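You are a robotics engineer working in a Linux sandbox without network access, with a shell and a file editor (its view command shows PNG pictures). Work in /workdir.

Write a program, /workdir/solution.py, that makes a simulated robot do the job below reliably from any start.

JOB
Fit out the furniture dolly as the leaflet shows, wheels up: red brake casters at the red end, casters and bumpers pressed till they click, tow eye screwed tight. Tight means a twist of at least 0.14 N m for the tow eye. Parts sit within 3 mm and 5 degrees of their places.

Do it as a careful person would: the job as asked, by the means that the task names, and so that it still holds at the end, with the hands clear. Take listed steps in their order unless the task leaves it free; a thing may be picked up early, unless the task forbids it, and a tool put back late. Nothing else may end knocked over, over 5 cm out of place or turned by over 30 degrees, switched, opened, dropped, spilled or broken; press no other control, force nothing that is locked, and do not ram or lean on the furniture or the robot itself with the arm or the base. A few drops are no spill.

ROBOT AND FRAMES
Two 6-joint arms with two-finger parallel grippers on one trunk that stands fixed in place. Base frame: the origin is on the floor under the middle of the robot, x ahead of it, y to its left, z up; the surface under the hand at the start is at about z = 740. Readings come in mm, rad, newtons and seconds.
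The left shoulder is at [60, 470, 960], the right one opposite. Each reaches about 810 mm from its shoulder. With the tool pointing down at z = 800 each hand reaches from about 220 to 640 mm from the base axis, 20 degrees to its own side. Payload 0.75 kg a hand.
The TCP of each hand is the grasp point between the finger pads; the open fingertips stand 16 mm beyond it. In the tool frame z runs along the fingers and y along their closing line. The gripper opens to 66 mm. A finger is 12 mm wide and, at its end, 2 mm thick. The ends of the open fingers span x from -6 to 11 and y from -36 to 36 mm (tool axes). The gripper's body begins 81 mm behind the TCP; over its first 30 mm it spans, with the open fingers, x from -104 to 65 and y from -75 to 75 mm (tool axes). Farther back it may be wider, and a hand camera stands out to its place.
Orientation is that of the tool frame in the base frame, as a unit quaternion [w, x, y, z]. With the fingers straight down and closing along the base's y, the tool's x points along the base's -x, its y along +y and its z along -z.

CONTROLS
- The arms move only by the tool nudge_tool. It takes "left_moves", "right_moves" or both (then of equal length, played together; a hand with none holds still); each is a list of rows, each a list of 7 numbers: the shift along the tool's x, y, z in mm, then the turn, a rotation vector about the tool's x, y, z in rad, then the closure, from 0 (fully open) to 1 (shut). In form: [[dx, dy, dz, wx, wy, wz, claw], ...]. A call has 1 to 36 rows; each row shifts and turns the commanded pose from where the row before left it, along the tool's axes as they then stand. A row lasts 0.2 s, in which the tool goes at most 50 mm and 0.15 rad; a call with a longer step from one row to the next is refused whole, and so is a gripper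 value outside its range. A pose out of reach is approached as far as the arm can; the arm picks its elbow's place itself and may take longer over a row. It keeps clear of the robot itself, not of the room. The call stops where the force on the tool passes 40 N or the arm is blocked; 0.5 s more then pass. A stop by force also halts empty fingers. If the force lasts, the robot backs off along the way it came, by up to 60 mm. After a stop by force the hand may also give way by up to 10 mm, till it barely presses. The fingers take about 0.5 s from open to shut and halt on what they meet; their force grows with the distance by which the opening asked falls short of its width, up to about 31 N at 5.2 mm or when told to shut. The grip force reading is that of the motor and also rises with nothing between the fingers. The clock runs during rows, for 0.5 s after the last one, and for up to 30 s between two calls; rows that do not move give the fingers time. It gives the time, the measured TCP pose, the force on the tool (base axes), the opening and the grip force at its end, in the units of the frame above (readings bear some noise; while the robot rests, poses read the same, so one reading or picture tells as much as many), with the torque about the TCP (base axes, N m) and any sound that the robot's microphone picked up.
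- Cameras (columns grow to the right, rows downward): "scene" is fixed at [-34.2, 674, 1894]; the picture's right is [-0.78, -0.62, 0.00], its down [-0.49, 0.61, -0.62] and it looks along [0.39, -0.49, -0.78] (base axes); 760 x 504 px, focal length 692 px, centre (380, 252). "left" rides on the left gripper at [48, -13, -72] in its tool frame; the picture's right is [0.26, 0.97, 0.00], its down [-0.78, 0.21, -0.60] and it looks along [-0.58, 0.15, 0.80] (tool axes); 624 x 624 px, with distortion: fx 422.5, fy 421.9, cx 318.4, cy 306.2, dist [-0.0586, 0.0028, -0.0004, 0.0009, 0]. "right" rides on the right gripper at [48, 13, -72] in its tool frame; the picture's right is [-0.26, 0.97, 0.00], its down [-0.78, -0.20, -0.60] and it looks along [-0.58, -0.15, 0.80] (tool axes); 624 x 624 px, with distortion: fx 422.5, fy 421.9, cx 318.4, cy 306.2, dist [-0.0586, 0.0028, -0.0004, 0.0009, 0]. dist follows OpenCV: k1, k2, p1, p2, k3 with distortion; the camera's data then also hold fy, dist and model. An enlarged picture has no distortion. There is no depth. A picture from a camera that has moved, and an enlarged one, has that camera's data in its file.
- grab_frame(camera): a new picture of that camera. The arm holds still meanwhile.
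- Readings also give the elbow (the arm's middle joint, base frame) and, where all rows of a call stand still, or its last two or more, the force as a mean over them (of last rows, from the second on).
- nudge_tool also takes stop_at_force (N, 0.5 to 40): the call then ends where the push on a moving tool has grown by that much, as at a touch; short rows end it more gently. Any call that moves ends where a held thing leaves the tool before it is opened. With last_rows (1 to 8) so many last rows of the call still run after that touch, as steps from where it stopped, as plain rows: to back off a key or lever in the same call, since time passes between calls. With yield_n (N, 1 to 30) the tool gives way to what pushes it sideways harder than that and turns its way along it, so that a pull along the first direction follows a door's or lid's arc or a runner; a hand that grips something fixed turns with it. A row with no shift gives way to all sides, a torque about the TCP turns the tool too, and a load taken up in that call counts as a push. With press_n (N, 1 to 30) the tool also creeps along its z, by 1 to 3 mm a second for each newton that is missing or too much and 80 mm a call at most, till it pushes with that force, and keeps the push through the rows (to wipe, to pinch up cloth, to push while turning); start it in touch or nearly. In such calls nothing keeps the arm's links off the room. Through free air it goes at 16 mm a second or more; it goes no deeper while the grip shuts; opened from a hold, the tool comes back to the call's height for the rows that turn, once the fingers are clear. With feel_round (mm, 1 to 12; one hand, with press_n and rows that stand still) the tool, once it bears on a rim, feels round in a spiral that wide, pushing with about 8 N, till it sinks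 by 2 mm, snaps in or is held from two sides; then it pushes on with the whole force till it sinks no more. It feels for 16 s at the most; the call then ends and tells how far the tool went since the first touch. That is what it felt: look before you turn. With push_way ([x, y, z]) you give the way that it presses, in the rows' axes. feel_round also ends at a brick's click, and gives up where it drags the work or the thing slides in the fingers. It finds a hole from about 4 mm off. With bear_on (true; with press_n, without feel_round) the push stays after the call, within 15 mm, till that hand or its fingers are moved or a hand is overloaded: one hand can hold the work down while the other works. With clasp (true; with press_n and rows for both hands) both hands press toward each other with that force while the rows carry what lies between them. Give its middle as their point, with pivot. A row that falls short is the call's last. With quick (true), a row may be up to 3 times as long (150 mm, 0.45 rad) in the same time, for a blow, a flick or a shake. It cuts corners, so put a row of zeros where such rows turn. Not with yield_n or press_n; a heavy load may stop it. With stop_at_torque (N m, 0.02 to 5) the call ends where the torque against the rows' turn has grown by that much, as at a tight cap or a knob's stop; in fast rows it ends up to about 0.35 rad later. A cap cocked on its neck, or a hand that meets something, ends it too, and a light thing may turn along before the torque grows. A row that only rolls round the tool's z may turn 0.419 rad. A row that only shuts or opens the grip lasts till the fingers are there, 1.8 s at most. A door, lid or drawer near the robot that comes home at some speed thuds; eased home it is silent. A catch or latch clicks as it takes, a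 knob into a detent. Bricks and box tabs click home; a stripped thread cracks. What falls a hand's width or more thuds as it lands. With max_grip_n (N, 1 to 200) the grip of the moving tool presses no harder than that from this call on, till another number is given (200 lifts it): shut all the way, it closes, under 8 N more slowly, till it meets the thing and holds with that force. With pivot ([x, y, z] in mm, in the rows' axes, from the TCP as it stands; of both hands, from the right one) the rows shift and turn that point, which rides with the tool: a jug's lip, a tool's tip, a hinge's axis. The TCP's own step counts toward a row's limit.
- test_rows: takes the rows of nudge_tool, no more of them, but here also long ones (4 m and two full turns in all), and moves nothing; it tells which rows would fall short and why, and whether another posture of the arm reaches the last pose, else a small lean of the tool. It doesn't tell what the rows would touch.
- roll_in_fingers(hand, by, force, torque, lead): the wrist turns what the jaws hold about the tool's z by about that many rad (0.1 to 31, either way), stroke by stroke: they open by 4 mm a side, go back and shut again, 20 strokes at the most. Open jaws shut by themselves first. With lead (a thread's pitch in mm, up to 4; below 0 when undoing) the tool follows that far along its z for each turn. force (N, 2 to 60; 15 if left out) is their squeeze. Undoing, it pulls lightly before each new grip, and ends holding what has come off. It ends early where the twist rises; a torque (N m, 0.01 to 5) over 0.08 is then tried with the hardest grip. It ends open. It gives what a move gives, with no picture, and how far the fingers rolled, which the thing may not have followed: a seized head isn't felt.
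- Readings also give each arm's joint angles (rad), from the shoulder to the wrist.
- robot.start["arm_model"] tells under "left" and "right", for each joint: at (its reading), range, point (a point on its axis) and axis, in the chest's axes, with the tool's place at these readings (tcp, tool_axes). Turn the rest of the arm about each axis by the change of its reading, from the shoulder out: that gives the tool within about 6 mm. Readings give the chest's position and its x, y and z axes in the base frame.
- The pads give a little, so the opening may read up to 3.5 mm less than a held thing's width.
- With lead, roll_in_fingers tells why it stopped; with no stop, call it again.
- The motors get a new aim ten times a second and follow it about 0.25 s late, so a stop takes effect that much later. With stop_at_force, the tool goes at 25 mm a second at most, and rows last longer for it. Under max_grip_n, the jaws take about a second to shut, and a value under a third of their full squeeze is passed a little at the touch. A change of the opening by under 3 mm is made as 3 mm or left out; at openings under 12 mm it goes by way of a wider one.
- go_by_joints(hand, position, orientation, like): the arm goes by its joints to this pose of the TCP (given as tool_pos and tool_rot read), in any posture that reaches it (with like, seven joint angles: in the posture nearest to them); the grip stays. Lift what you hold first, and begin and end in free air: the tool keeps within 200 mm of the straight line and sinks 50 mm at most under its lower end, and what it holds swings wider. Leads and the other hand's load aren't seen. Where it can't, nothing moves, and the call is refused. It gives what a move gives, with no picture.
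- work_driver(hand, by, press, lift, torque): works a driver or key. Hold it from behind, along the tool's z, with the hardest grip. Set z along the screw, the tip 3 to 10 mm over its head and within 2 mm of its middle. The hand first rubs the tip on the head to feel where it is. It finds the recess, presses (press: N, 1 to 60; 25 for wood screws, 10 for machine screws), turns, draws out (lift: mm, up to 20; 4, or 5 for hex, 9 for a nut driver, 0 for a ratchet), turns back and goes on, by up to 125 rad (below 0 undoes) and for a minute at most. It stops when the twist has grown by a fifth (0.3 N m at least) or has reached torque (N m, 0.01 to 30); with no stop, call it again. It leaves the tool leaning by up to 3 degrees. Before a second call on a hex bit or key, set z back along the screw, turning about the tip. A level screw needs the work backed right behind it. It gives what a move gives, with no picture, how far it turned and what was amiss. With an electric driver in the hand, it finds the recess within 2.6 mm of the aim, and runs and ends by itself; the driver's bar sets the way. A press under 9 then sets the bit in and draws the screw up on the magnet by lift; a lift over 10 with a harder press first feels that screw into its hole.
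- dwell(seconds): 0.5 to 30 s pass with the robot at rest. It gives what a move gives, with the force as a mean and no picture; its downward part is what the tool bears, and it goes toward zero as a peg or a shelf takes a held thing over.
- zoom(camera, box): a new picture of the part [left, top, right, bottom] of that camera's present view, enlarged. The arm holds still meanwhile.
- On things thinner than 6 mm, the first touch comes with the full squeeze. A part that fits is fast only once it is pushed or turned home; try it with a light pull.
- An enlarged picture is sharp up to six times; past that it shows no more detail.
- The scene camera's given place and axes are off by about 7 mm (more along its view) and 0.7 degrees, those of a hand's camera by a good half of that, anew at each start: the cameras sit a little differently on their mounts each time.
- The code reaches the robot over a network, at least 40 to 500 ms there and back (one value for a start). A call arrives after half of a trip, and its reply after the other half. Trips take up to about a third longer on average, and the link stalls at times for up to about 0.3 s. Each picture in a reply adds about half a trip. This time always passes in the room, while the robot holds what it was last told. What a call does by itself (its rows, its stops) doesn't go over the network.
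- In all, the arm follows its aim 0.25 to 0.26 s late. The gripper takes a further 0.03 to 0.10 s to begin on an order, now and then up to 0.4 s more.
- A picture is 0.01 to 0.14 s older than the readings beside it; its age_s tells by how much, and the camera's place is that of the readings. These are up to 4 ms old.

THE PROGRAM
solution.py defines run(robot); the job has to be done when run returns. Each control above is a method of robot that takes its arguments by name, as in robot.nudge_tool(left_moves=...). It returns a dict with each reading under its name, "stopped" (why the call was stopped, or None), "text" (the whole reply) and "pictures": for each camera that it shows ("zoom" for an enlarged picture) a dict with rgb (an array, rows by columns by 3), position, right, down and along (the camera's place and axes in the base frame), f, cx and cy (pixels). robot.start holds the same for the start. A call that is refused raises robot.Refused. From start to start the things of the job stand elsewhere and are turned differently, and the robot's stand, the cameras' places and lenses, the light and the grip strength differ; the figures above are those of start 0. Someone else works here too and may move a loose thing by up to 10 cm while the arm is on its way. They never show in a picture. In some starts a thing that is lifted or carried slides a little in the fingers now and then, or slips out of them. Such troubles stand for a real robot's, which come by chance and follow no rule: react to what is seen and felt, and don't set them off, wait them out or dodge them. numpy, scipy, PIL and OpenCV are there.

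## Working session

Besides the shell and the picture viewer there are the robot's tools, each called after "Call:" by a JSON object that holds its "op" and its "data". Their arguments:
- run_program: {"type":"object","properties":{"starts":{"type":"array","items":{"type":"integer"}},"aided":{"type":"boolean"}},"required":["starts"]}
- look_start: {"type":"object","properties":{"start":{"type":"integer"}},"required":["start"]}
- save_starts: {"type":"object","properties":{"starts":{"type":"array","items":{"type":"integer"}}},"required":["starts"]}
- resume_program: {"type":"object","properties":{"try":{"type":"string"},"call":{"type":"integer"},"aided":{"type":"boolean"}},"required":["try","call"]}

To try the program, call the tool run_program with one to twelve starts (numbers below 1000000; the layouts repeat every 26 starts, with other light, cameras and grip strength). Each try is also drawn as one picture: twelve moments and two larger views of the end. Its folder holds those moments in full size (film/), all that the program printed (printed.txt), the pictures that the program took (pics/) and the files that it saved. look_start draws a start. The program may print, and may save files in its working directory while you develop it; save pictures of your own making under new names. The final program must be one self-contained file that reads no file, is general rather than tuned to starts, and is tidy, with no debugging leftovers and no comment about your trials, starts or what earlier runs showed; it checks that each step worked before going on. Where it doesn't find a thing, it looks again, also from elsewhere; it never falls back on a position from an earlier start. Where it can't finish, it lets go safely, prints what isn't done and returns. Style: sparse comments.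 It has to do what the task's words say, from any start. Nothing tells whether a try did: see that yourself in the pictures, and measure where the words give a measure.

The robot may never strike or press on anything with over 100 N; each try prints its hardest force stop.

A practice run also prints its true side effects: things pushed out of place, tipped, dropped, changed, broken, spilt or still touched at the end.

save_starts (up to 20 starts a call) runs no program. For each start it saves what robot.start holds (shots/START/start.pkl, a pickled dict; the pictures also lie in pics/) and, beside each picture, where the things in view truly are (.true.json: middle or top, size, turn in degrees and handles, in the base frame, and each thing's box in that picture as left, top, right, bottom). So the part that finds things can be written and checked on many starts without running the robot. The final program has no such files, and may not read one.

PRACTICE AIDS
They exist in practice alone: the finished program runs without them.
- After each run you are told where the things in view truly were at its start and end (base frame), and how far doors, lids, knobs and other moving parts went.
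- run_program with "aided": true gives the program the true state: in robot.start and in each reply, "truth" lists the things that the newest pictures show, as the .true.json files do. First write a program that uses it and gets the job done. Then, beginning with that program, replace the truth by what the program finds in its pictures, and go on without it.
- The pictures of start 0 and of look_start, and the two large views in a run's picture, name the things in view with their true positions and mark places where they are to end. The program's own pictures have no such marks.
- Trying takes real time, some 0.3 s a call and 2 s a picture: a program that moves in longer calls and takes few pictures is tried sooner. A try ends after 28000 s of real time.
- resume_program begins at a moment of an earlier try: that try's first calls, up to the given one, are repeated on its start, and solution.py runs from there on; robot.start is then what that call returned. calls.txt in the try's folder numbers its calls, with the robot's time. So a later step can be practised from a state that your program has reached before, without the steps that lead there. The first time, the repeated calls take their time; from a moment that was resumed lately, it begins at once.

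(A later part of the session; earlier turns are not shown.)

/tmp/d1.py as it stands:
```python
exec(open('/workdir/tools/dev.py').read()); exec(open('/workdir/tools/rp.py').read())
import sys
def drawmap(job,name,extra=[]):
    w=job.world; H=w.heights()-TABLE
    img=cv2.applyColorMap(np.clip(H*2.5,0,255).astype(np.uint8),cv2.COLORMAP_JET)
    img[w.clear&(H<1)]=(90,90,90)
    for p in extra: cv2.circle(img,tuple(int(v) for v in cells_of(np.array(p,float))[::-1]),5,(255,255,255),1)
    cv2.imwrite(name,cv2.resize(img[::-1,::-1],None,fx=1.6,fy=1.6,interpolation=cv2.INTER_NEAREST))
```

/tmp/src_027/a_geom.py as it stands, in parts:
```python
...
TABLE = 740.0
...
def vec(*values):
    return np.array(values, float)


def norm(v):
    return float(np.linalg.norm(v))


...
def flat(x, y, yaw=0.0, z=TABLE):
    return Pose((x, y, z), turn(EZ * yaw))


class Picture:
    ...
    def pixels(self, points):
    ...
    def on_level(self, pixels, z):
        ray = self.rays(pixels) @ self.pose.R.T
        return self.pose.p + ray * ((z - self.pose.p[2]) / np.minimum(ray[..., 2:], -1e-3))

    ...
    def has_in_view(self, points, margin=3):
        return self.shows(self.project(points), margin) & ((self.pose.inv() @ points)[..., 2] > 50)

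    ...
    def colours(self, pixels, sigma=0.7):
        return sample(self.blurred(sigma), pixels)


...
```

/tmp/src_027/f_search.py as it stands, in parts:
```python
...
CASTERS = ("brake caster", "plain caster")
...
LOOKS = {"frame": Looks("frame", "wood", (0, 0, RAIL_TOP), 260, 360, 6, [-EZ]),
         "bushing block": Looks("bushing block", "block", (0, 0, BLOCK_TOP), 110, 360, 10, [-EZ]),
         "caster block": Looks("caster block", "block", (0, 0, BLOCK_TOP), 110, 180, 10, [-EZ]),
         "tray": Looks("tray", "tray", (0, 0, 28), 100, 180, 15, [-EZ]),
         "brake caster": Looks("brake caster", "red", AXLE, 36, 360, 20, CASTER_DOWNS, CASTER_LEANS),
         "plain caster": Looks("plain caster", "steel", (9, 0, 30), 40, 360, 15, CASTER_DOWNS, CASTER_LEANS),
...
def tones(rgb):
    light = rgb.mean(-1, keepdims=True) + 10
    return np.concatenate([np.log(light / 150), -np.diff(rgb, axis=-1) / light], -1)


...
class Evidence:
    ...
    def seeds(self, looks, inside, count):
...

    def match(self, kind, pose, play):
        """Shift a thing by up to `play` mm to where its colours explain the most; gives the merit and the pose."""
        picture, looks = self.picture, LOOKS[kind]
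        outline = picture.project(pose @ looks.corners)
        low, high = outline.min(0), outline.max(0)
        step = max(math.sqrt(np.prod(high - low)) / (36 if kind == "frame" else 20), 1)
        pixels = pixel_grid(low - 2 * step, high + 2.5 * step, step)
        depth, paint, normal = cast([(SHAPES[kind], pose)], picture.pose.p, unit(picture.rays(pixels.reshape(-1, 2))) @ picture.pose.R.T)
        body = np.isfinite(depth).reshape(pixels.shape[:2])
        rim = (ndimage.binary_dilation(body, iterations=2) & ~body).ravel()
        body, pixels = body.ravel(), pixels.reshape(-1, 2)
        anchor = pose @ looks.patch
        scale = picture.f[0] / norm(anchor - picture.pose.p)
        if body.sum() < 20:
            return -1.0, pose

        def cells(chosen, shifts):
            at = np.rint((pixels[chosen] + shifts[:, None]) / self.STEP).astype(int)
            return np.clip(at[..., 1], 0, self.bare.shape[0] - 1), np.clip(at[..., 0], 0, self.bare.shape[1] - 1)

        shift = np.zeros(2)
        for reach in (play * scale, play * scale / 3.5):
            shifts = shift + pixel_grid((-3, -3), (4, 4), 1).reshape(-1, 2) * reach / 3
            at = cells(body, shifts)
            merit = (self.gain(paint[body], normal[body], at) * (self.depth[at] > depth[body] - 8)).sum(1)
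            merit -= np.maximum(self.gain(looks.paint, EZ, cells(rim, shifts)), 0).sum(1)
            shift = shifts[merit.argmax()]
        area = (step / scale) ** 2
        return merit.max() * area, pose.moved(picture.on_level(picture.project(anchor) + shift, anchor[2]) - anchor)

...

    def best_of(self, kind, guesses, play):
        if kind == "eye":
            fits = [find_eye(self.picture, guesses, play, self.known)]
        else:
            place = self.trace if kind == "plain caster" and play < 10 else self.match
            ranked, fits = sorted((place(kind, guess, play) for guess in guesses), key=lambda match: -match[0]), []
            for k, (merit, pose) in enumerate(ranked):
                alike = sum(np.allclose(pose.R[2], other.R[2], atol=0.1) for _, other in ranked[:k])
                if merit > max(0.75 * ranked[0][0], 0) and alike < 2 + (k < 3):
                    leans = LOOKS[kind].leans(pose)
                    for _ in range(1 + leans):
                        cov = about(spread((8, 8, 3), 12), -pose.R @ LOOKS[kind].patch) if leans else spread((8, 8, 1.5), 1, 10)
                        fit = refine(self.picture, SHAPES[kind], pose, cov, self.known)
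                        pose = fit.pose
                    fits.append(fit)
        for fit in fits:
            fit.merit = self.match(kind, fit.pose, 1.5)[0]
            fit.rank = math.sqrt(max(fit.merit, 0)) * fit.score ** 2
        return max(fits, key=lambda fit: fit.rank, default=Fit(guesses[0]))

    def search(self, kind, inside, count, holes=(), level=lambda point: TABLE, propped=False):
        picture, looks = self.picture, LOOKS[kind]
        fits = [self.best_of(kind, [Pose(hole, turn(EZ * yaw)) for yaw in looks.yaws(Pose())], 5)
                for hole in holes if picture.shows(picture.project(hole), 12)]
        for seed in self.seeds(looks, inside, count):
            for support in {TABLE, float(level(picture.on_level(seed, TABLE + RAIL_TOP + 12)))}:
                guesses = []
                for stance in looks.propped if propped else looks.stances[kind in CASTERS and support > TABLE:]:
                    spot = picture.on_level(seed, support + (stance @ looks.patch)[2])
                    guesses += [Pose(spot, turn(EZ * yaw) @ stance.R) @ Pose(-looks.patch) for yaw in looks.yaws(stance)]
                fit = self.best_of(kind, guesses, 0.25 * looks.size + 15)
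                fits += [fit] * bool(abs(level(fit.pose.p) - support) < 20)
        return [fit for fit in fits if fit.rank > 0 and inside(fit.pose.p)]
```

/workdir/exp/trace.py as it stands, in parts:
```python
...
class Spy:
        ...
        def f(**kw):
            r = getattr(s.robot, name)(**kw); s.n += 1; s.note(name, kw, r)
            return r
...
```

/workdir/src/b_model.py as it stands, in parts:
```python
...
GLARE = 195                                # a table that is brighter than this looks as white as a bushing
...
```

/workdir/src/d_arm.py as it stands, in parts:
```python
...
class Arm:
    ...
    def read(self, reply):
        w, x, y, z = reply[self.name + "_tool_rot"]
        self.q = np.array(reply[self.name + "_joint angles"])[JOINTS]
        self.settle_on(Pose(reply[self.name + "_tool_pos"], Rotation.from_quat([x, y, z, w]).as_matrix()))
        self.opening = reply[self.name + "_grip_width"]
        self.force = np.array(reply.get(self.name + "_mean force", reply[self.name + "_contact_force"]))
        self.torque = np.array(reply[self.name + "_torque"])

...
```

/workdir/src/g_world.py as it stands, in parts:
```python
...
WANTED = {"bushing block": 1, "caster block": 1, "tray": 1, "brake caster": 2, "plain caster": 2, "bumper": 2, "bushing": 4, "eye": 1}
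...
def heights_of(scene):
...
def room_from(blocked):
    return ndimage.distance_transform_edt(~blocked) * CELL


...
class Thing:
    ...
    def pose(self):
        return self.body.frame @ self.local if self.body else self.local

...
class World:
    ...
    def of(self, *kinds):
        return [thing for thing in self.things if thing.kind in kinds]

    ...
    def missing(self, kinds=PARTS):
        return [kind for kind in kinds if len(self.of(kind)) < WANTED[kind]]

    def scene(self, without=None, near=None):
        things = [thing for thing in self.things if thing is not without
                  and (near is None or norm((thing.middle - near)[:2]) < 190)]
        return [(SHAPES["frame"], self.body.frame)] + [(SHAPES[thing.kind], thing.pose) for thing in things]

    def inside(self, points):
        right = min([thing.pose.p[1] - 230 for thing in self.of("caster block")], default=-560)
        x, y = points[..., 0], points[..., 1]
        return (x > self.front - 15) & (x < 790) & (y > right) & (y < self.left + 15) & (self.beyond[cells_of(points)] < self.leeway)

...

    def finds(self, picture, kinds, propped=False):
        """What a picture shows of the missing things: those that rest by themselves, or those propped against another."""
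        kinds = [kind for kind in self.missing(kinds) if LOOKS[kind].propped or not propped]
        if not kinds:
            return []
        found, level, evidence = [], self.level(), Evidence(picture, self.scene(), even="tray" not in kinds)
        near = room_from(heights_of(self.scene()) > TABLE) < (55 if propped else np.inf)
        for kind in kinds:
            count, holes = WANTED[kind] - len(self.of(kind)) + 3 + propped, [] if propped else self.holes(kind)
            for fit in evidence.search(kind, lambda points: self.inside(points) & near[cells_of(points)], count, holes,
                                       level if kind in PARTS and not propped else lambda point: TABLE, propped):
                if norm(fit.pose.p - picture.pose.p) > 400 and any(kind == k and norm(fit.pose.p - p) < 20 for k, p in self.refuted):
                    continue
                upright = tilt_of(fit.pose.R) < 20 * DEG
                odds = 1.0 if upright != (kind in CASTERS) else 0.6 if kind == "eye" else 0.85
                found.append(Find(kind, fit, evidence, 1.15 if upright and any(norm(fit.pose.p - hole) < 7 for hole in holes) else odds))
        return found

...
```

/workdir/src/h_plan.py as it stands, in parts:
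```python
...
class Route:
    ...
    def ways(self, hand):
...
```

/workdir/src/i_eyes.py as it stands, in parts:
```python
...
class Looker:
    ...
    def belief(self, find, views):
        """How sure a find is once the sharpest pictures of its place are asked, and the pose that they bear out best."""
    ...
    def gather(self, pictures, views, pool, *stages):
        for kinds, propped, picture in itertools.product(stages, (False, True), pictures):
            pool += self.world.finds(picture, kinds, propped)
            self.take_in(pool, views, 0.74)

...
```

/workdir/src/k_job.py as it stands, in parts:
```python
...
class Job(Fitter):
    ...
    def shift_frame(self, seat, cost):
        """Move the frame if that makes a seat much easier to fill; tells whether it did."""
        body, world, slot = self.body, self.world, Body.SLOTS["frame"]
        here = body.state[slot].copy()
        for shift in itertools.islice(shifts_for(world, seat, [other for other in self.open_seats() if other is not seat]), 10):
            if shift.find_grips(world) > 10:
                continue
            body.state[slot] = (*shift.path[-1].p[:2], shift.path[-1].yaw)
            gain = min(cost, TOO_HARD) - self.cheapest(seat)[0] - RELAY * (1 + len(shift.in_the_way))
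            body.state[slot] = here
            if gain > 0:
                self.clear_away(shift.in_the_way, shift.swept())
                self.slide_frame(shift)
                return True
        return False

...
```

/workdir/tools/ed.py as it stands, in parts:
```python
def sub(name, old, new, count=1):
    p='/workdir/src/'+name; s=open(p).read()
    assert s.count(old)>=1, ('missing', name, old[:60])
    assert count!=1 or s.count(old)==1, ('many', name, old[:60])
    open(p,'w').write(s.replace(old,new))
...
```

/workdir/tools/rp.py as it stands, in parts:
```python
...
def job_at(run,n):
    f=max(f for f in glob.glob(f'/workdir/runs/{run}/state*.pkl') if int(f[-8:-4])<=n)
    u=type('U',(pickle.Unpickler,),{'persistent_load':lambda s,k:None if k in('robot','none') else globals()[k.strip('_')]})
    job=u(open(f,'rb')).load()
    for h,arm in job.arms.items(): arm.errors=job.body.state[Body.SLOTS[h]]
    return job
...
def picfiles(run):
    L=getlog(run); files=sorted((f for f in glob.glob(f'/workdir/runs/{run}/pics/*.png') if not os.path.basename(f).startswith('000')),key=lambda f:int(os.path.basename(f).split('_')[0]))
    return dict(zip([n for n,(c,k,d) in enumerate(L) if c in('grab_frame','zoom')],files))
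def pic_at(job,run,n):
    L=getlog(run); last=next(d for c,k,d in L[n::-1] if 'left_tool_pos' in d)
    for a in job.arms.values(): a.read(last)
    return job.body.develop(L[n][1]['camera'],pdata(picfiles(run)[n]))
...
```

```bash
cd /workdir && cat > /tmp/e4.py <<'E'
exec(open('/workdir/tools/ed.py').read())
sub('f_search.py','''    def match(self, kind, pose, play):
''','''    def shades(self, inside, count):
        """Dark spots where the table is burnt out: there a bushing shows only by its bore and its shade."""
        light, points = self.picture.colours(self.pixels).min(2), self.picture.on_level(self.pixels, TABLE + 25)
        allowed = inside(points) & self.bare & (np.abs(self.tones[..., 1:]).max(2) < 0.1)
        if not allowed.any():
            return []
        scale = self.picture.f[0] / np.median(np.linalg.norm(points[allowed] - self.picture.pose.p, axis=1)) / self.STEP
        bright, bare, dark = (ndimage.gaussian_filter((a * self.bare).astype(np.float32), size * scale)
                              for a, size in ((light > GLARE, 18), (True, 18), (np.maximum(225 - light, 0), 3)))
        patch = dark * allowed * (bright > 0.65 * bare) * ndimage.binary_erosion(self.bare, iterations=3)
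        peaks = np.flatnonzero((dark == ndimage.maximum_filter(dark, int(12 * scale) + 3)) & (patch > 20))
        return self.pixels.reshape(-1, 2)[peaks[np.argsort(-patch.flat[peaks])][:count]]

    def match(self, kind, pose, play):
''')
sub('f_search.py','''    def best_of(self, kind, guesses, play):
''','''    def best_of(self, kind, guesses, play, washed=False):
''')
sub('f_search.py','''place = self.trace if kind == "plain caster" and play < 10 else self.match''','''place = self.trace if washed or kind == "plain caster" and play < 10 else self.match''')
sub('f_search.py','''            fit.merit = self.match(kind, fit.pose, 1.5)[0]
''','''            fit.merit = 10 * fit.count if washed else self.match(kind, fit.pose, 1.5)[0]
''')
sub('f_search.py','''level=lambda point: TABLE, propped=False):
        picture, looks = self.picture, LOOKS[kind]
''','''level=lambda point: TABLE, odd=False):
        """Fits of a thing in holes and at likely spots; with `odd`, of a caster that leans or a bushing in glare."""
        picture, looks, washed = self.picture, LOOKS[kind], odd and kind == "bushing"
''')
sub('f_search.py','''for seed in self.seeds(looks, inside, count):''','''for seed in self.shades(inside, count) if washed else self.seeds(looks, inside, count):''')
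sub('f_search.py','''looks.propped if propped else''','''looks.propped if odd and not washed else''')
sub('f_search.py','''fit = self.best_of(kind, guesses, 0.25 * looks.size + 15)''','''fit = self.best_of(kind, guesses, 0.25 * looks.size + 15, washed)''')
sub('g_world.py','''    def finds(self, picture, kinds, propped=False):
        """What a picture shows of the missing things: those that rest by themselves, or those propped against another."""
        kinds = [kind for kind in self.missing(kinds) if LOOKS[kind].propped or not propped]
''','''    def finds(self, picture, kinds, odd=False):
        """What a picture shows of the missing things, as they mostly look or in the odd ways."""
        kinds = [kind for kind in self.missing(kinds) if kind in (*CASTERS, "bushing") or not odd]
''')
sub('g_world.py','''        near = room_from(heights_of(self.scene()) > TABLE) < (55 if propped else np.inf)
        for kind in kinds:
            count, holes = WANTED[kind] - len(self.of(kind)) + 3 + propped, [] if propped else self.holes(kind)
''','''        room = room_from(heights_of(self.scene()) > TABLE)
        for kind in kinds:
            near = room < (55 if odd and kind in CASTERS else np.inf)
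            count, holes = WANTED[kind] - len(self.of(kind)) + 3 + odd, [] if odd else self.holes(kind)
''')
sub('g_world.py','''and not propped else lambda point: TABLE, propped):''','''and not odd else lambda point: TABLE, odd):''')
sub('i_eyes.py','''        for kinds, propped, picture in itertools.product(stages, (False, True), pictures):
            pool += self.world.finds(picture, kinds, propped)''','''        for kinds, odd, picture in itertools.product(stages, (False, True), pictures):
            pool += self.world.finds(picture, kinds, odd)''')
sub('k_job.py','''if other is not seat]), 10):''','''if other is not seat]), 24):''')
E
python3 /tmp/e4.py; cat > /tmp/d6.py <<'E'
exec(open('/tmp/d1.py').read())
import time
run='028_start20'; job=job_at(run,101); w=job.world
print(w.missing(), [t.pose.p.round() for t in w.of('bushing')])
P=vec(686,232,768)
pics={n:pic_at(job,run,n) for n in picfiles(run) if n<100}
for n,pic in pics.items():
    t=time.time()
    fs=w.finds(pic,['bushing'],True)
    print(n,pic.camera,pic.has_in_view(P,10),'%.1fs'%(time.time()-t),[(f.fit.pose.p.round().tolist(),round(f.fit.score,2),round(f.quality,2),round(job.belief(f,list(pics.values()))[0],2)) for f in fs if f.quality>0.3])
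E
python3 /tmp/d6.py
```

```text
['bushing'] [array([300., 115., 768.]), array([291., -83., 765.]), array([316.,  62., 768.])]
2 scene False 0.2s []
3 scene False 0.2s []
4 scene False 0.2s []
5 scene False 0.1s []
7 left True 1.0s [([670.0, 186.0, 754.0], np.float64(0.6), np.float64(0.56), np.float64(0.36)), ([669.0, 236.0, 754.0], np.float64(0.53), np.float64(0.38), np.float64(0.39))]
9 left True 0.8s [([686.0, 232.0, 768.0], np.float64(0.7), np.float64(0.78), np.float64(0.8)), ([697.0, 53.0, 754.0], np.float64(0.6), np.float64(0.57), np.float64(0.36)), ([686.0, 232.0, 768.0], np.float64(0.7), np.float64(0.78), np.float64(0.8))]
11 left True 0.8s [([300.0, 115.0, 768.0], np.float64(0.67), np.float64(0.75), np.float64(0.84)), ([271.0, 81.0, 754.0], np.float64(0.55), np.float64(0.32), np.float64(0.32))]
13 left False 1.2s [([283.0, -81.0, 754.0], np.float64(0.81), np.float64(0.43), np.float64(0.41)), ([256.0, -32.0, 754.0], np.float64(0.53), np.float64(0.44), np.float64(0.36)), ([244.0, -30.0, 754.0], np.float64(0.51), np.float64(0.37), np.float64(0.29))]
15 left True 0.4s []
17 left False 0.2s []
19 left True 0.5s [([642.0, 112.0, 754.0], np.float64(0.69), np.float64(0.31), np.float64(0.43))]
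21 left True 0.7s [([686.0, 231.0, 750.0], np.float64(0.61), np.float64(0.45), np.float64(0.51))]
23 left False 1.1s [([316.0, 63.0, 768.0], np.float64(0.57), np.float64(0.64), np.float64(0.83)), ([310.0, 70.0, 754.0], np.float64(0.5), np.float64(0.37), np.float64(0.47)), ([296.0, 113.0, 750.0], np.float64(0.93), np.float64(0.46), np.float64(0.66)), ([297.0, 113.0, 750.0], np.float64(0.97), np.float64(0.47), np.float64(0.66))]
26 right False 0.2s []
28 right False 0.2s []
30 right False 0.2s []
32 right False 0.2s []
34 right False 0.2s []
36 right False 0.2s []
38 right False 0.2s []
40 right False 0.2s []
42 right False 0.2s []
44 scene False 0.2s []
45 scene False 0.2s []
46 scene False 0.2s []
47 scene False 0.1s []
49 left True 0.6s []
51 left True 1.1s [([686.0, 232.0, 768.0], np.float64(0.71), np.float64(0.79), np.float64(0.82)), ([565.0, 268.0, 754.0], np.float64(0.84), np.float64(0.52), np.float64(0.51)), ([576.0, 267.0, 754.0], np.float64(0.89), np.float64(0.48), np.float64(0.74))]
54 right False 0.2s []
56 right False 0.2s []
58 right True 0.2s []
60 right True 0.2s []
62 right False 0.2s []
64 right True 0.2s []
66 right False 0.2s []
68 right False 0.4s []
71 left True 1.6s []
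73 left True 0.6s []
75 left False 0.2s []
78 right False 0.2s []
80 right False 0.2s []
82 right False 0.2s []
85 left True 1.4s [([239.0, 308.0, 754.0], np.float64(0.57), np.float64(0.54), np.float64(0.45)), ([238.0, 317.0, 754.0], np.float64(0.52), np.float64(0.49), np.float64(0.45)), ([357.0, 232.0, 768.0], np.float64(0.55), np.float64(0.61), np.float64(0.46))]
87 left True 1.2s [([662.0, 235.0, 754.0], np.float64(0.5), np.float64(0.38), np.float64(0.41)), ([478.0, 348.0, 754.0], np.float64(0.49), np.float64(0.47), np.float64(0.42)), ([377.0, 351.0, 750.0], np.float64(0.57), np.float64(0.53), np.float64(0.47)), ([399.0, 351.0, 754.0], np.float64(0.41), np.float64(0.38), np.float64(0.4))]
89 left True 0.4s [([686.0, 233.0, 768.0], np.float64(0.76), np.float64(0.85), np.float64(0.83))]
91 left True 0.8s [([238.0, 305.0, 754.0], np.float64(0.55), np.float64(0.52), np.float64(0.43)), ([238.0, 310.0, 754.0], np.float64(0.6), np.float64(0.57), np.float64(0.44)), ([655.0, 245.0, 754.0], np.float64(0.63), np.float64(0.35), np.float64(0.38))]
93 left True 0.4s [([690.0, 240.0, 754.0], np.float64(0.54), np.float64(0.51), np.float64(0.45))]
95 left False 0.2s []
97 right False 0.2s []
99 right False 0.2s []
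```

```bash
cd /workdir && cat > /tmp/e5.py <<'E'
exec(open('/workdir/tools/ed.py').read())
sub('f_search.py','fit.merit = 10 * fit.count if washed','fit.merit = 12 * (fit.count - 16) if washed')
sub('f_search.py','((light > GLARE, 18)','((light > GLARE - 25, 18)')
E
python3 /tmp/e5.py; python3 /tmp/d6.py | grep -v '\[\]$' | sed 's/np.float64//g'; cat src/j_hands.py
```

```text
['bushing'] [array([300., 115., 768.]), array([291., -83., 765.]), array([316.,  62., 768.])]
7 left True 1.1s [([670.0, 186.0, 754.0], (0.6), (0.37), (0.29))]
9 left True 1.1s [([686.0, 232.0, 768.0], (0.7), (0.78), (0.8)), ([676.0, 51.0, 754.0], (0.6), (0.36), (0.37))]
11 left True 1.1s [([300.0, 115.0, 768.0], (0.67), (0.54), (0.77))]
15 left True 0.6s [([697.0, 55.0, 768.0], (0.57), (0.4), (0.44))]
21 left True 1.4s [([316.0, 62.0, 768.0], (0.54), (0.6), (0.78))]
23 left False 1.1s [([316.0, 63.0, 768.0], (0.57), (0.5), (0.78))]
51 left True 1.5s [([686.0, 232.0, 768.0], (0.71), (0.79), (0.82)), ([649.0, 144.0, 754.0], (0.44), (0.31), (0.47))]
71 left True 1.7s [([238.0, 208.0, 754.0], (0.62), (0.58), (0.48)), ([238.0, 225.0, 754.0], (0.37), (0.35), (0.38))]
85 left True 1.9s [([239.0, 274.0, 754.0], (0.62), (0.59), (0.53)), ([238.0, 278.0, 754.0], (0.63), (0.6), (0.51)), ([239.0, 308.0, 754.0], (0.57), (0.54), (0.45)), ([238.0, 317.0, 754.0], (0.52), (0.45), (0.44))]
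87 left True 1.4s [([478.0, 348.0, 754.0], (0.49), (0.38), (0.39))]
89 left True 1.2s [([686.0, 233.0, 768.0], (0.76), (0.85), (0.83)), ([557.0, 327.0, 754.0], (0.53), (0.5), (0.36))]
91 left True 0.9s [([238.0, 305.0, 754.0], (0.55), (0.38), (0.38)), ([238.0, 310.0, 754.0], (0.6), (0.54), (0.43))]
93 left True 0.6s [([690.0, 240.0, 754.0], (0.54), (0.36), (0.4))]


# ---------------------------------------------------------------- taking, placing, pressing and screwing

# How far a part enters its seat, and how far its leading end lies below its origin.
ENTRY = {"bumper": PIN_HEIGHT, "bushing": SHANK, "eye": EYE_SHANK, "plain caster": STEM, "brake caster": STEM}
TIP = {**ENTRY, "bumper": 0.0}
HOVER, RISE = 5.0, 6.0                     # how far over its hole a part is lined up, and the run-up above that
DITHER = [(r * math.cos(a * DEG), r * math.sin(a * DEG)) for r, angles in ((0, (0, 0)), (1.6, (0, 180, 90, 270)), (0, (0,)),
                                                                           (3, (30, 210, 90, 270, 150, 330))) for a in angles]
BEARING = 5.8                              # N as read; with less, a hand that stands still is only held by its joints' friction
PRESSES = (11, 17, 22, 27, 32)             # N, one after the other until the part clicks
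TIGHT = 0.42                               # N m as read, the joint's friction included
PITCH = 1.25


class Slid(Trouble):
    """The part has moved in the fingers so far that its way has to be planned anew."""


class Fitter(Looker):
    def grasp(self, thing, goals, mounting):
        body, world = self.body, self.world
        cost, hand, grip = Route(world, thing, goals(), mounting).first()
        arm = self.arms[hand] if np.isfinite(cost) else self.nearer_arm(thing.middle)
        picture = self.overlook(arm, thing.middle, like=(thing.pose @ grip.tool).R)
        self.review(picture)
        self.confirm(picture, thing)
        cost, hand, grip = Route(world, thing, goals(), mounting).first()
        if not np.isfinite(cost):
            raise Trouble(f"the {thing.kind} cannot be reached")
        arm, target = self.arms[hand], thing.pose @ grip.tool
        self.make_room_for(arm)
        wide = Relief(world.heights(thing)).cost(arm, [thing.pose.moved(EZ * 14)], [Grip(grip.tool, OPENING)])[0, 0] < 0.4
        arm.claw = 0.0 if wide else 1 - grip.gape / OPENING
        body.follow({arm: self.way_to(arm, target.moved(EZ * 41)) + [target.moved(EZ * 16)]})
        fit = self.see(body.photo(hand), thing, 9)
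        thing.failed.append((hand, target.R))
        unmoved = fit.score > 0.4 and norm(gap(fit.pose, thing.pose) * (1, 1, 1, 30, 30, 30)) < 4.5
        if not good(thing.kind, fit) and not unmoved:
            body.follow({arm: [arm.tool.moved(EZ * 40)]})
            raise Trouble(f"the {thing.kind} is not between the fingers")
        world.settle(thing, fit.pose)
        target = thing.pose @ grip.tool
        arm.claw = 1 - grip.gape / OPENING
        body.follow({arm: [target.moved(EZ * 10), target]})
        body.trim(arm, target, PINCH, sideways=1.3)
        body.grip(0, arm)
        if abs(arm.opening - grip.width) > 2.6:
            body.grip(grip.gape, arm)
            body.follow({arm: [arm.tool.moved(EZ * 50)]})
            raise Trouble(f"the {thing.kind} was not gripped well")
        self.loads[hand] = thing, grip.slid(grip.tool @ Pose((target.inv() @ arm.tool).p * (1, 0, 1)))
        return arm

    def take(self, thing, goals, mounting):
        arm = self.grasp(thing, goals, mounting)
        self.lift(arm, ENTRY[thing.kind] + 14 if tilt_of(thing.pose.R) < 20 * DEG else 35)
        self.check_load(arm, self.body.photo(arm.name))
        thing.failed.pop()

    def lift(self, arm, height):
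        """Raise a held part. In the frame a little is tried first, and one that sticks there is let go."""
        start, thing = arm.tool, self.carried(arm.name)
        if self.world.on_frame(self.held_pose(arm).p):
            self.body.follow({arm: [start.moved(EZ * 15)]})
            if arm.tool.p[2] < start.p[2] + 6:
                self.let_go(arm, start @ self.loads[arm.name][1].tool.inv())
                raise Trouble(f"the {thing.kind} sticks")
        thing.clicks = 0
        self.body.follow({arm: [start.moved(EZ * height)]})

    def let_go(self, arm, pose):
        thing, grip = self.loads.pop(arm.name)
        self.body.grip(grip.gape, arm)
        self.world.settle(thing, pose)
        self.body.follow({arm: [arm.tool.moved(EZ * 30 - arm.tool.R[:, 2] * 18)]})

    def hold_at(self, arm, pose):
        """The tool's pose that has the held part at this pose. An upright eye is held plumb, to be turned."""
        thing, grip = self.loads[arm.name]
        tool = pose @ grip.tool
        if thing.kind == "eye" and np.isfinite(grip.mount_cost) and tilt_of(pose.R) < DEG:
            return tool.turned(swing(tool.R[:, 2], -EZ), pose @ (-EZ * EYE_SHANK))
        return tool

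    def held_pose(self, arm):
        return arm.tool @ self.loads[arm.name][1].tool.inv()

    def height_over(self, arm, goal):
        return self.held_pose(arm).p[2] - goal.p[2]

    def lower(self, arm, goal, height, force=0.0, rise=0.0):
        """Lead the held part to a height over its goal, first up by `rise`, and push; gives the height that it got to."""
        start = self.height_over(arm, goal) + rise
        steps = np.linspace(start, height, 2 + int(abs(start - height) / 5))
        path = [arm.solve(self.hold_at(arm, goal.moved(EZ * step))) for step in ([start, *steps] if rise else steps[1:])]
        return self.push_along(arm, goal, path, force)

    def push_along(self, arm, goal, path, force):
        stopped = self.body.play({arm: arm.rows(path, force, self.held_pose(arm).p) + arm.still(2)})
        if stopped and (force < PRESSES[0] or "left the tool" in stopped):
            raise (Trouble if "left the tool" in stopped else Lost)(stopped)
        return self.height_over(arm, goal)

    def stir(self, arm, goal):
        """Push lightly while the waist and the wrist lead the part's tip round a small circle."""
        tip = self.held_pose(arm) @ (-EZ * TIP[self.carried(arm.name).kind])
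        steer = np.linalg.pinv(arm.jacobian(arm.q, tip)[:2] * (1, 0, 0, 1, 1, 0))
        circle = [2.2 * vec(math.cos(angle), math.sin(angle)) for angle in np.arange(12) * math.pi / 6]
        return self.push_along(arm, goal, [arm.q + steer @ shift for shift in [*circle, vec(0, 0)]], 2)

    def wriggle(self, arm, goal):
        """Turn the held part a little about its axis, where it is; gives the goal turned likewise."""
        thing, grip = self.loads[arm.name]
        held, angles = self.held_pose(arm), vec(-1.25, 1.25, -1, 1, -0.5, 0.5) * TWIST * DEG
        poses = [goal.moved(EZ * 12).turned(turn(EZ * angle)) for angle in angles]
        cost = Relief(self.world.heights(thing)).cost(arm, poses, [grip.narrowed()], 0)[:, 0]
        if not np.isfinite(cost.min()):
            return goal
        spins = turns(EZ, np.linspace(0, angles[(cost + 1 / np.abs(angles)).argmin()], 9)[1:])
        self.push_along(arm, goal, [arm.solve(self.hold_at(arm, held.turned(R))) for R in spins], 1.5)
        return goal.turned(spins[-1])

    def feel_down(self, arm, goal, height, gently=False):
        """Lower the held part a little at a time, until it is at a height or rests on something; gives its height."""
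        at, stalls, force = self.height_over(arm, goal), 0, 0.0
        while at > height + 1 and stalls < (1 if gently else 2) and force < 7 and not (gently and arm.force[2] > 1.5 * BEARING):
            step = min(arm.stride, at - height + 1)
            before, at = at, self.lower(arm, goal, at - step, force)
            stalls, force = (0, 0.0) if before - at > 0.4 * step else (stalls + (arm.force[2] > BEARING), force + 1.5)
        return at

    def peck(self, arm, goal, rim, depth):
        self.lower(arm, goal, rim - 1 - arm.stride, rise=RISE)
        return self.feel_down(arm, goal, rim - depth)

    def sight(self, arm, hole, doubt=0.3):
        """Look at the held part and its hole; tells whether the frame or block with the hole is seen."""
        picture = self.body.photo(arm.name)
        if hole.block:
            fit = self.see(picture, hole.block, 8)
            seen = fit.score > 0.35
            self.world.settle(hole.block, fit.pose if seen else hole.block.pose)
        else:
            seen = self.check_frame(picture, doubt)
        if self.check_load(arm, picture):
            raise Slid
        return seen

    def approach(self, arm, hole, height):
        """Stop on the way to a hole where the held part hides the least of what tells its place, and look."""
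        thing, grip = self.loads[arm.name]
        picture, relief = self.body.develop(arm.name, self.body.first_pictures[arm.name]), Relief(self.world.heights(thing))
        shape, base = SHAPES[hole.block.kind if hole.block else "frame"], hole.carrier

        def blur(pose):
            tool = self.hold_at(arm, pose)
            points = pose @ part_points(thing.kind)
            if (points[:, 2] < relief.levels[1][2][0][cells_of(points)]).any():
                return np.inf
            picture.pose = tool @ arm.mount()
            edges = Edges(picture, shape, base, [(SHAPES[thing.kind], pose)])
            pixels, slopes = pixel_slopes(picture, edges, base)
            information = slopes.T @ (slopes * (edges.weight * picture.shows(pixels))[:, None])
            cov = np.linalg.inv(information + np.linalg.inv(about(spread(4, 0.5), base.p - picture.pose.p)))
            return math.sqrt(np.trace(about(cov, hole.pose.p - base.p)[:2, :2])) + 0.1 * relief.cost(arm, [pose], [grip], 0)[0, 0]

        places = [hole.pose.moved((x, y, height + 28)) for x, y in itertools.product((0, -35, 35), repeat=2)]
        self.travel(arm, self.hold_at(arm, min(places, key=blur)))
        if not self.sight(arm, hole, 1.5):
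            raise Lost("the place for a part is not where it was")
        self.body.follow({arm: [self.hold_at(arm, hole.pose.moved(EZ * rise)) for rise in (height + 22, height + 2)]})

    def line_up(self, arm, hole, height, offset):
        """Bring the held part over its hole by sight, and rehearse the way down; gives the goal aimed at."""
        for _ in range(3):
            self.sight(arm, hole)
            goal = hole.pose.moved((*offset, 0))
            want = self.hold_at(arm, goal.moved(EZ * height))
            if not np.isfinite(arm.strain(want.R, want.p)):
                raise Slid
            miss = gap(want, arm.tool)
            for _ in range(2):
                self.lower(arm, goal, height, rise=RISE)
                arm.rested_freely()
            if norm(miss[:2]) < 4 and norm(miss[3:]) < 4 * DEG:
                break
        return goal

    def enter(self, arm, goal):
        """Start the held part into its hole, unless it is in already; gives the goal as it is felt then."""
        kind, hole, held = self.carried(arm.name).kind, Hole(self.world, goal), self.held_pose(arm)
        rim, depth = ENTRY[kind], {"bushing": 3.2, "eye": 4}.get(kind, ENTRY[kind] - 7)
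        if norm((held.p - goal.p)[:2]) < 8 and held.p[2] < goal.p[2] + rim - depth:
            return flat(*held.p[:2], held.yaw, goal.p[2])
        self.approach(arm, hole, rim + HOVER)
        for offset in DITHER:
            goal = self.line_up(arm, hole, rim + HOVER, offset)
            height = self.peck(arm, goal, rim, depth + 3)
            # Stirring would swing the smaller parts in the fingers.
            if height > rim - depth and kind not in ("bushing", "eye"):
                self.stir(arm, goal)
                height = self.feel_down(arm, goal, rim - depth - 3)
            if height < rim - depth:
                return goal.moved((self.held_pose(arm).p - goal.p) * (1, 1, 0))
            self.body.follow({arm: [self.hold_at(arm, goal.moved(EZ * (rim + HOVER + 4)))]})
        raise Trouble(f"the {kind} does not go into its hole")

    def ease_down(self, arm, goal):
        """Set a bushing straight by sight, and twist it where it binds, for a push would wedge it; gives the goal as it is then."""
        for _ in range(5):
            self.check_load(arm, self.body.photo(arm.name))
            held, height = self.held_pose(arm), self.height_over(arm, goal)
            goal = flat(*(held @ (-EZ * min(height + 3, SHANK)))[:2], held.yaw, goal.p[2])
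            if tilt_of(held.R) > 3 * DEG:
                self.lower(arm, goal, height)
            if self.feel_down(arm, goal, 2, gently=True) < 6:
                break
            goal = self.wriggle(arm, goal)
            if self.feel_down(arm, goal, 2) < 6:
                break
        return goal

    def stand_in(self, arm, goal):
        """Leave the held part standing in a hole; tells whether it was felt to go all the way down."""
        goal = self.enter(arm, goal)
        if self.carried(arm.name).kind == "bushing":
            goal = self.ease_down(arm, goal)
        else:
            self.feel_down(arm, goal, 2)
        height = self.height_over(arm, goal)
        self.let_go(arm, goal.moved(EZ * height * (height > 6)))
        return height < 6

    def set_down(self, arm, pose):
        thing = self.carried(arm.name)
        if not self.world.in_hole(thing, pose):
            self.travel(arm, self.hold_at(arm, pose.moved(EZ * 14)))
            if self.check_load(arm, self.body.photo(arm.name)):
                raise Slid
            self.body.trim(arm, self.hold_at(arm, pose.moved(EZ * 10)), sideways=3, upright=4)
            self.feel_down(arm, pose, -3, gently=True)
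            self.let_go(arm, pose)
        else:
            self.stand_in(arm, pose)

    def sits(self, arm, thing, seat):
        """How far above its seat a part is seen to sit; None if it is not there, or not straight."""
        picture = self.body.photo(arm.name)
        self.check_frame(picture)
        pose = Pose(self.body.frame @ seat.point, turn(EZ * thing.pose.yaw))
        fits = [self.see(picture, thing, 3, pose.moved(EZ * rise), spread((0.7, 0.7, 4), 1.5, 6)) for rise in (0, 8, 16)]
        fit = max(fits, key=lambda fit: fit.score)
        if fit.score > GOOD_SCORE.get(thing.kind, 0.6) - 0.1 and tilt_of(fit.pose.R) < 6 * DEG and norm((fit.pose.p - pose.p)[:2]) < 3.5:
            return fit.pose.p[2] - pose.p[2]

    def drop_in(self, arm, goal, seat):
        thing = self.carried(arm.name)
        felt, height = self.stand_in(arm, goal), self.sits(arm, thing, seat)
        return felt if height is None else height < 3

    def press_home(self, arm, goal, seat):
        thing, clicks = self.carried(arm.name), self.body.clicks
        goal = self.enter(arm, goal)
        height = self.lower(arm, goal, min(self.height_over(arm, goal), 1), 4)
        for force in PRESSES:
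            if self.body.clicks > clicks or height < -7:
                break
            height = self.lower(arm, goal, max(height - 2, 0) if height > 3 else height - 0.5, force)
        self.let_go(arm, goal)
        thing.clicks = max(thing.clicks + self.body.clicks - clicks, 0)
        height = self.sits(arm, thing, seat)
        return thing.clicks > 0 and (height is None or height < 5)

    def start_eye(self, arm, goal):
        """Put the eye's tip into the insert and turn it till the thread takes; gives the goal as it is then."""
        hole, above = Hole(self.world, goal), EYE_SHANK + HOVER
        self.approach(arm, hole, above)
        # A touch on the rail beside the insert tells the height that the eye must sink below.
        along = self.body.frame.R[:, 0]
        goal = self.line_up(arm, hole, above, along[:2] * math.copysign(12, along @ (arm.shoulder - goal.p)))
        rim = self.peck(arm, goal, EYE_SHANK, 9)
        for offset in DITHER:
            self.body.follow({arm: [self.hold_at(arm, pose.moved(EZ * (rim + HOVER + 4))) for pose in (goal, hole.pose)]})
            goal = self.line_up(arm, hole, rim + HOVER, offset)
            self.peck(arm, goal, rim, 5)
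            for _ in range(2):
                height = self.push_along(arm, goal, arm.rolled(2.75), 2)
            goal = flat(*goal.p[:2], self.held_pose(arm).yaw, goal.p[2])
            if height < rim - 2.8:
                return goal
        raise Trouble("the eye does not go into the insert")

    def screw_in(self, arm, goal, seat):
        body, thing = self.body, self.carried(arm.name)
        goal = min(spun(goal, 5), key=lambda pose: abs(arm.solve(self.hold_at(arm, pose))[5] * arm.signs[5] + 2.7))
        goal = self.start_eye(arm, goal)
        del self.loads[arm.name]
        body.grip(52, arm)
        self.world.settle(thing, goal.moved(EZ * 7))
        body.follow({arm: [arm.tool.moved(EZ * 14)]})
        return self.tighten(arm, thing, seat)

    def screw_on(self, thing, seat):
        arm = self.nearer_arm(thing.pose.p)
        self.make_room_for(arm)
        self.travel(arm, Pose(thing.pose.p + EZ * 55, downward(heading(thing.pose.p - arm.shoulder))), 58)
        return self.tighten(arm, thing, seat)

    def see_eye_in(self, arm, thing, seat):
        """Find how the eye stands in the insert; gives its height, or None if it does not stand there."""
        picture = self.body.photo(arm.name)
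        if not self.check_frame(picture):
            raise Lost("the frame is not where it was")
        axis = self.body.frame @ seat.point
        guesses = [pose for rise in (0, 3.5, 7) for pose in spun(Pose(axis + EZ * rise), 8, 180)]
        fit = find_eye(picture, guesses, 1.5, self.world.scene(thing), spread((0.7, 0.7, 2.5), 1.5, 5))
        if good("eye", fit) and norm((fit.pose.p - axis)[:2]) < 3.5:
            self.world.settle(thing, flat(*axis[:2], fit.pose.yaw, fit.pose.p[2]))
            return fit.pose.p[2] - axis[2]

    def tighten(self, arm, thing, seat):
        body, height, sure = self.body, 7.0, False
        for _ in range(24):
            height = height if sure else self.see_eye_in(arm, thing, seat)
            if height is None:
                break
            # The fingers close across the ring, the wrist as far back as it goes.
            axis = body.frame @ seat.point
            holds = [Pose(axis + EZ * (height + 34.5), downward(thing.pose.yaw + k * math.pi)) for k in range(2)]
            hold = min(holds, key=lambda pose: abs(arm.solve(pose)[5] * arm.signs[5] + 1.55))
            body.follow({arm: [hold]})
            body.trim(arm, hold, sideways=1.5, upright=2.5, tries=3)
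            body.grip(0, arm)
            start, sure = arm.roll, 2.5 < arm.opening < 10
            tight = sure and self.wind(arm, min(start + math.pi, 3.0), 2.0 * (height > 6))
            body.grip(52, arm)
            height = max(height - (arm.roll - start) * PITCH / (2 * math.pi), 0)
            self.world.settle(thing, flat(*axis[:2], arm.tool.yaw if sure else thing.pose.yaw, axis[2] + height))
            if tight:
                body.follow({arm: [arm.tool.moved(EZ * 20)]})
                height, sure = self.see_eye_in(arm, thing, seat), False
                if height is None or height < 2.5:
                    body.follow({arm: [arm.tool.moved(EZ * 30)]})
                    return True
        self.last_seen = thing.middle
        self.world.things.remove(thing)
        raise Trouble("the eye does not come tight")

    def wind(self, arm, end, sink):
        """Roll the wrist on to an angle; tells whether the eye came tight before that."""
        while arm.roll < end - 0.25:
            if not self.body.play({arm: arm.rows(arm.rolled(end - arm.roll, sink)) + arm.still(1)}, stop_at_torque=0.1):
                break
            for _ in range(30):
                self.body.play({arm: arm.twist(0.022) + arm.still(1)})
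                if arm.torque[2] > TIGHT:
                    self.body.play({arm: arm.twist(-0.035) + arm.still(1)})
                    return True
                if arm.roll > 3.02:
                    break
        return False

    def hand_over(self, giver, pose, taken):
        body, taker = self.body, self.arms[OTHER[giver.name]]
        thing, given = self.loads[giver.name]
        self.make_room_for(giver)
        self.travel(giver, self.hold_at(giver, pose))
        if self.check_load(giver, body.photo(giver.name)):
            raise Slid
        target = self.held_pose(giver) @ taken.tool
        way = target.R[:, 2]
        self.travel(taker, target.moved(-way * 95 + EY * SIDE[taker.name] * 40), OPENING)
        seen = self.held_pose(giver)
        for back, play in ((55, 14), (18, 7)):
            body.follow({taker: [(seen @ taken.tool).moved(-way * back)]})
            picture = body.photo(taker.name)
            fit = locate(picture, SHAPES[thing.kind], [seen], spread(play / 2, 3), play * 3.5, backdrop=None)
            if fit.score < 0.35:
                body.follow({taker: [target.moved(-way * 95)]})
                raise Trouble(f"the {thing.kind} is not seen in the other hand")
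            seen, taker.claw = fit.pose, 1 - taken.gape / OPENING
        target = seen @ taken.tool
        body.follow({taker: [target]})
        body.trim(taker, target, PINCH, sideways=1.3)
        body.grip(0, taker)
        leaving = giver if abs(taker.opening - taken.width) < 3.5 else taker
        if leaving is giver:
            self.loads = {taker.name: (thing, taken)}
        body.grip((given if leaving is giver else taken).gape, leaving)
        back = leaving.tool.moved(-leaving.tool.R[:, 2] * 70)
        body.follow({leaving: [back, back.moved(EY * SIDE[leaving.name] * 50 + EZ * 20)]})
        self.send(WAIT, [leaving.name])
        if leaving is taker:
            raise Trouble(f"the {thing.kind} was not gripped well")
        self.check_load(taker, body.photo(taker.name))

    def slide_frame(self, shift):
        body, arms = self.body, list(self.arms.values())
        self.make_room_for(arms[0])
        for arm in arms:
            tool = shift.grips[arm.name].tool
            self.travel(arm, (body.frame @ tool).moved(EZ * 40), OPENING)
            if not self.check_frame(body.photo(arm.name), 1.5):
                raise Lost("the frame is not where it was")
            if norm(body.frame.p - shift.path[0].p) > 9:
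                raise Trouble("the frame has moved")
            frame = body.frame
            body.follow({arm: [(frame @ tool).moved(EZ * 20)]})
            body.trim(arm, (frame @ tool).moved(EZ * 18), PINCH, sideways=1.2, upright=3)
            body.follow({arm: [frame @ tool]})
            body.trim(arm, frame @ tool, PINCH, sideways=2.5, upright=2.5)
        body.grip(0, *arms)
        if all(abs(arm.opening - 54) < 4 for arm in arms):
            holds = {arm: shift.path[0].inv() @ arm.tool for arm in arms}
            path = [a.toward(b, share) for a, b in zip(shift.path, shift.path[1:]) for share in (0.25, 0.5, 0.75, 1)]
            body.play({arm: arm.rows([arm.solve(frame @ holds[arm]) for frame in path]) + arm.still(2) for arm in arms})
            ends = {arm: path[-1] @ holds[arm] for arm in arms}
            body.play({arm: arm.rows([arm.solve(ends[arm].moved((ends[arm].p - arm.tool.p) * (1, 1, 0)))]) + arm.still(2) for arm in arms})
            body.play({arm: arm.rows([arm.solve(ends[arm])]) + arm.still(1) for arm in arms})
            body.reset_frame(path[-1].moved(np.mean([arm.tool.p - ends[arm].p for arm in arms], 0)), 7, 3)
        body.grip(OPENING, *arms)
        body.follow({arm: [arm.tool.moved(EZ * 55)] for arm in arms})
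        for arm in arms:
            self.see_frame(body.photo(arm.name))
        self.send(WAIT)
```

```bash
cd /workdir && cat exp/trace.py | head -90; grep -n "enter" runs/028_start21/trace.txt | tail -12
```

```text
# ================================================================ development only
import pickle, time as _time, os, traceback, json
np.set_printoptions(precision=1, suppress=True, linewidth=220)
cv2.setNumThreads(1)
class Spy:
    def __init__(s, robot):
        s.robot, s.start, s.Refused, s.n, s.t, s.truth = robot, robot.start, robot.Refused, 0, 0, {}
        s.note('start', {}, robot.start)
    def note(s, name, kw, r):
        d = {k: v for k, v in r.items() if k not in ('pictures', 'text')}
        d['pics'] = {k: {a: b for a, b in v.items() if a != 'rgb'} for k, v in r.get('pictures', {}).items()}
        with open('log.pkl', 'ab') as f: pickle.dump((name, kw, d), f)
        s.t = r.get('t', s.t)
        if r.get('heard'): LOG('  HEARD', r['heard'])
        if r.get('stopped'): LOG('  STOPPED', r['stopped'][:90])
        if 'truth' in r and r.get('pictures'): s.truth = r['truth']
    def __getattr__(s, name):
        def f(**kw):
            r = getattr(s.robot, name)(**kw); s.n += 1; s.note(name, kw, r)
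            return r
        return f
SPY = None; DEPTH = [0]
def LOG(*a):
    with open('trace.txt', 'a') as f: print('%4d %4.0f' % ((SPY.n, SPY.t) if SPY else (0, 0)), ' ' * DEPTH[0], *a, file=f)
def brief(x):
    if isinstance(x, Pose): return '(%.0f,%.0f,%.0f|%.0f/%.0f)' % (*x.p[:2], x.p[2] - TABLE, x.yaw / DEG, tilt_of(x.R) / DEG)
    if isinstance(x, Hole): return brief(x.pose)
    if isinstance(x, Thing): return x.kind + brief(x.pose)
    if isinstance(x, Arm): return x.name[0].upper()
    if isinstance(x, Seat): return 'seat%s' % x.point[:2].astype(int).tolist()
    if isinstance(x, Grip): return 'grip%.0f' % (math.atan2(-x.tool.R[2, 0], -x.tool.R[2, 2]) / DEG)
    if isinstance(x, Shift): return brief(x.path[0]) + '->' + brief(x.path[-1]) + str([brief(g.tool) for g in x.grips.values()])
    if isinstance(x, (float, np.floating)): return '%.1f' % x
    if isinstance(x, (str, int, bool, np.bool_, np.ndarray)) or x is None: return str(x)
    if isinstance(x, tuple): return '(' + ' '.join(map(brief, x)) + ')'
    return ''
def traced(cls, name, before=True):
    f = getattr(cls, name)
    def g(*a, **k):
        text = name + ' ' + ' '.join(filter(None, map(brief, a[1:])))
        if before: LOG(text)
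        DEPTH[0] += 1
        try: r = f(*a, **k)
        except Trouble as e:
            DEPTH[0] -= 1
            if not getattr(e, 'told', 0): LOG('!!', type(e).__name__, name, str(e)[:80]); e.told = 1
            raise
        DEPTH[0] -= 1
        if r is not None or not before: LOG(name if before else text, '=', brief(r))
        return r
    setattr(cls, name, g)
for _n in 'take grasp draw_near ease_down find_anew come_up start_eye set_down stand_in approach screw_on enter press_home drop_in screw_in tighten hand_over slide_frame wriggle lay_down survey scene_views shift_frame empty_hands'.split(): traced(Job, _n)
for _n in 'cheapest sits find_frame see_eye_in wind'.split(): traced(Job, _n, False)
for _n in ('first', 'next'): traced(Route, _n, False)
_NAME = {id(v): k for k, v in SHAPES.items()}
_TRUE = {'frame': ('dolly frame', (0, 0, 20)), 'bushing': ('caster bushing', (0, 0, -9)), 'bumper': ('end bumper', (0, 0, 13)), 'eye': ('tow eye', (0, 0, 14.5)),
         'plain caster': ('plain caster', (2.5, 0, 10)), 'brake caster': ('brake caster', (12, 0, 10)), 'tray': ('scrap tray', (0, 0, 14)),
         'bushing block': ('bushing block', (0, 0, 17)), 'caster block': ('caster block', (0, 0, 17))}
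def true_miss(kind, pose):
    T = [t for t in SPY.truth if t['name'] == _TRUE[kind][0]]; c = pose @ _TRUE[kind][1]
    if not T: return ''
    t = min(T, key=lambda t: norm(c - t['centre']))
    return 'true%s/%s' % (np.round(t['centre'] - c).astype(int).tolist(), t.get('tilt', 0))
_locate = locate; FITS = []
def locate(picture, solids, guesses, *a, **k):
    fit = _locate(picture, solids, guesses, *a, **k); kind = _NAME.get(id(solids))
    if kind: mark(picture, kind, fit, guesses[0])
    return fit
def mark(picture, kind, fit, guess):
        g = gap(fit.pose, guess); solids = SHAPES[kind]
        LOG('.', kind, '%.2f/%d' % (fit.score, fit.count), 'moved', g[:3], '%.0fdeg' % (norm(g[3:]) / DEG), true_miss(kind, fit.pose))
        picture.__dict__.setdefault('marks', []).append(np.rint(Edges(picture, solids, fit.pose, (), 6.0).pixels).astype(int))
        img = np.clip(picture.rgb, 0, 255).astype(np.uint8)
        for m, marks in enumerate(picture.marks):
            for x, y in marks: img[max(y, 0):y + 2, max(x, 0):x + 2] = ((0, 255, 0), (0, 200, 255), (255, 0, 255))[m % 3]
        cv2.imwrite('v%04d.jpg' % picture.__dict__.setdefault('number', SPY.n), img[..., ::-1], [cv2.IMWRITE_JPEG_QUALITY, 80])
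_find_eye = find_eye
def find_eye(picture, guesses, play, others, cov=None):
    fit = _find_eye(picture, guesses, play, others, cov)
    if picture.camera != 'scene' and fit.score > .5 or len(guesses) in (1, 9, 69): mark(picture, 'eye', fit, guesses[len(guesses) // 2])
    return fit
_lower = Job.lower
def tip_text(self, arm, goal):
    tip = -EZ * TIP[self.carried(arm.name).kind]; held = self.held_pose(arm); out = unit((goal.p - arm.shoulder) * (1, 1, 0)); d = held @ tip - goal @ tip
    return 'rad %.1f tan %.1f h %.1f %.1fdeg F %s open %.1f' % (d @ out, d @ np.cross(EZ, out), self.height_over(arm, goal), norm(gap(held, goal)[3:5]) / DEG, arm.force, arm.opening)
def lower(self, arm, goal, height, force=0.0, rise=0.0):
    h = _lower(self, arm, goal, height, force, rise)
    LOG('lower to %.1f f%.0f:' % (height, force), tip_text(self, arm, goal)); return h
1403: 656 1250   enter R (311,212,51|77/0)
1429: 675 1283   !! Slid enter 
1433: 675 1283    enter R (499,-143,33|-30/0)
1451: 688 1309    enter = (497,-144,31|-29/0)
1471: 700 1338   enter R (311,212,51|77/0)
1708: 883 1650   !! Trouble enter the plain caster does not go into its hole
1714: 888 1655      enter R (499,-145,32|-30/1)
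1899:1027 1897      enter = (506,-144,32|-31/1)
1921:1039 1915   enter R (311,212,51|53/0)
1938:1053 1940   enter = (313,213,51|53/0)
1966:1071 1971   enter R (473,-40,51|29/0)
1979:1082 1988   enter = (473,-40,51|29/0)
```

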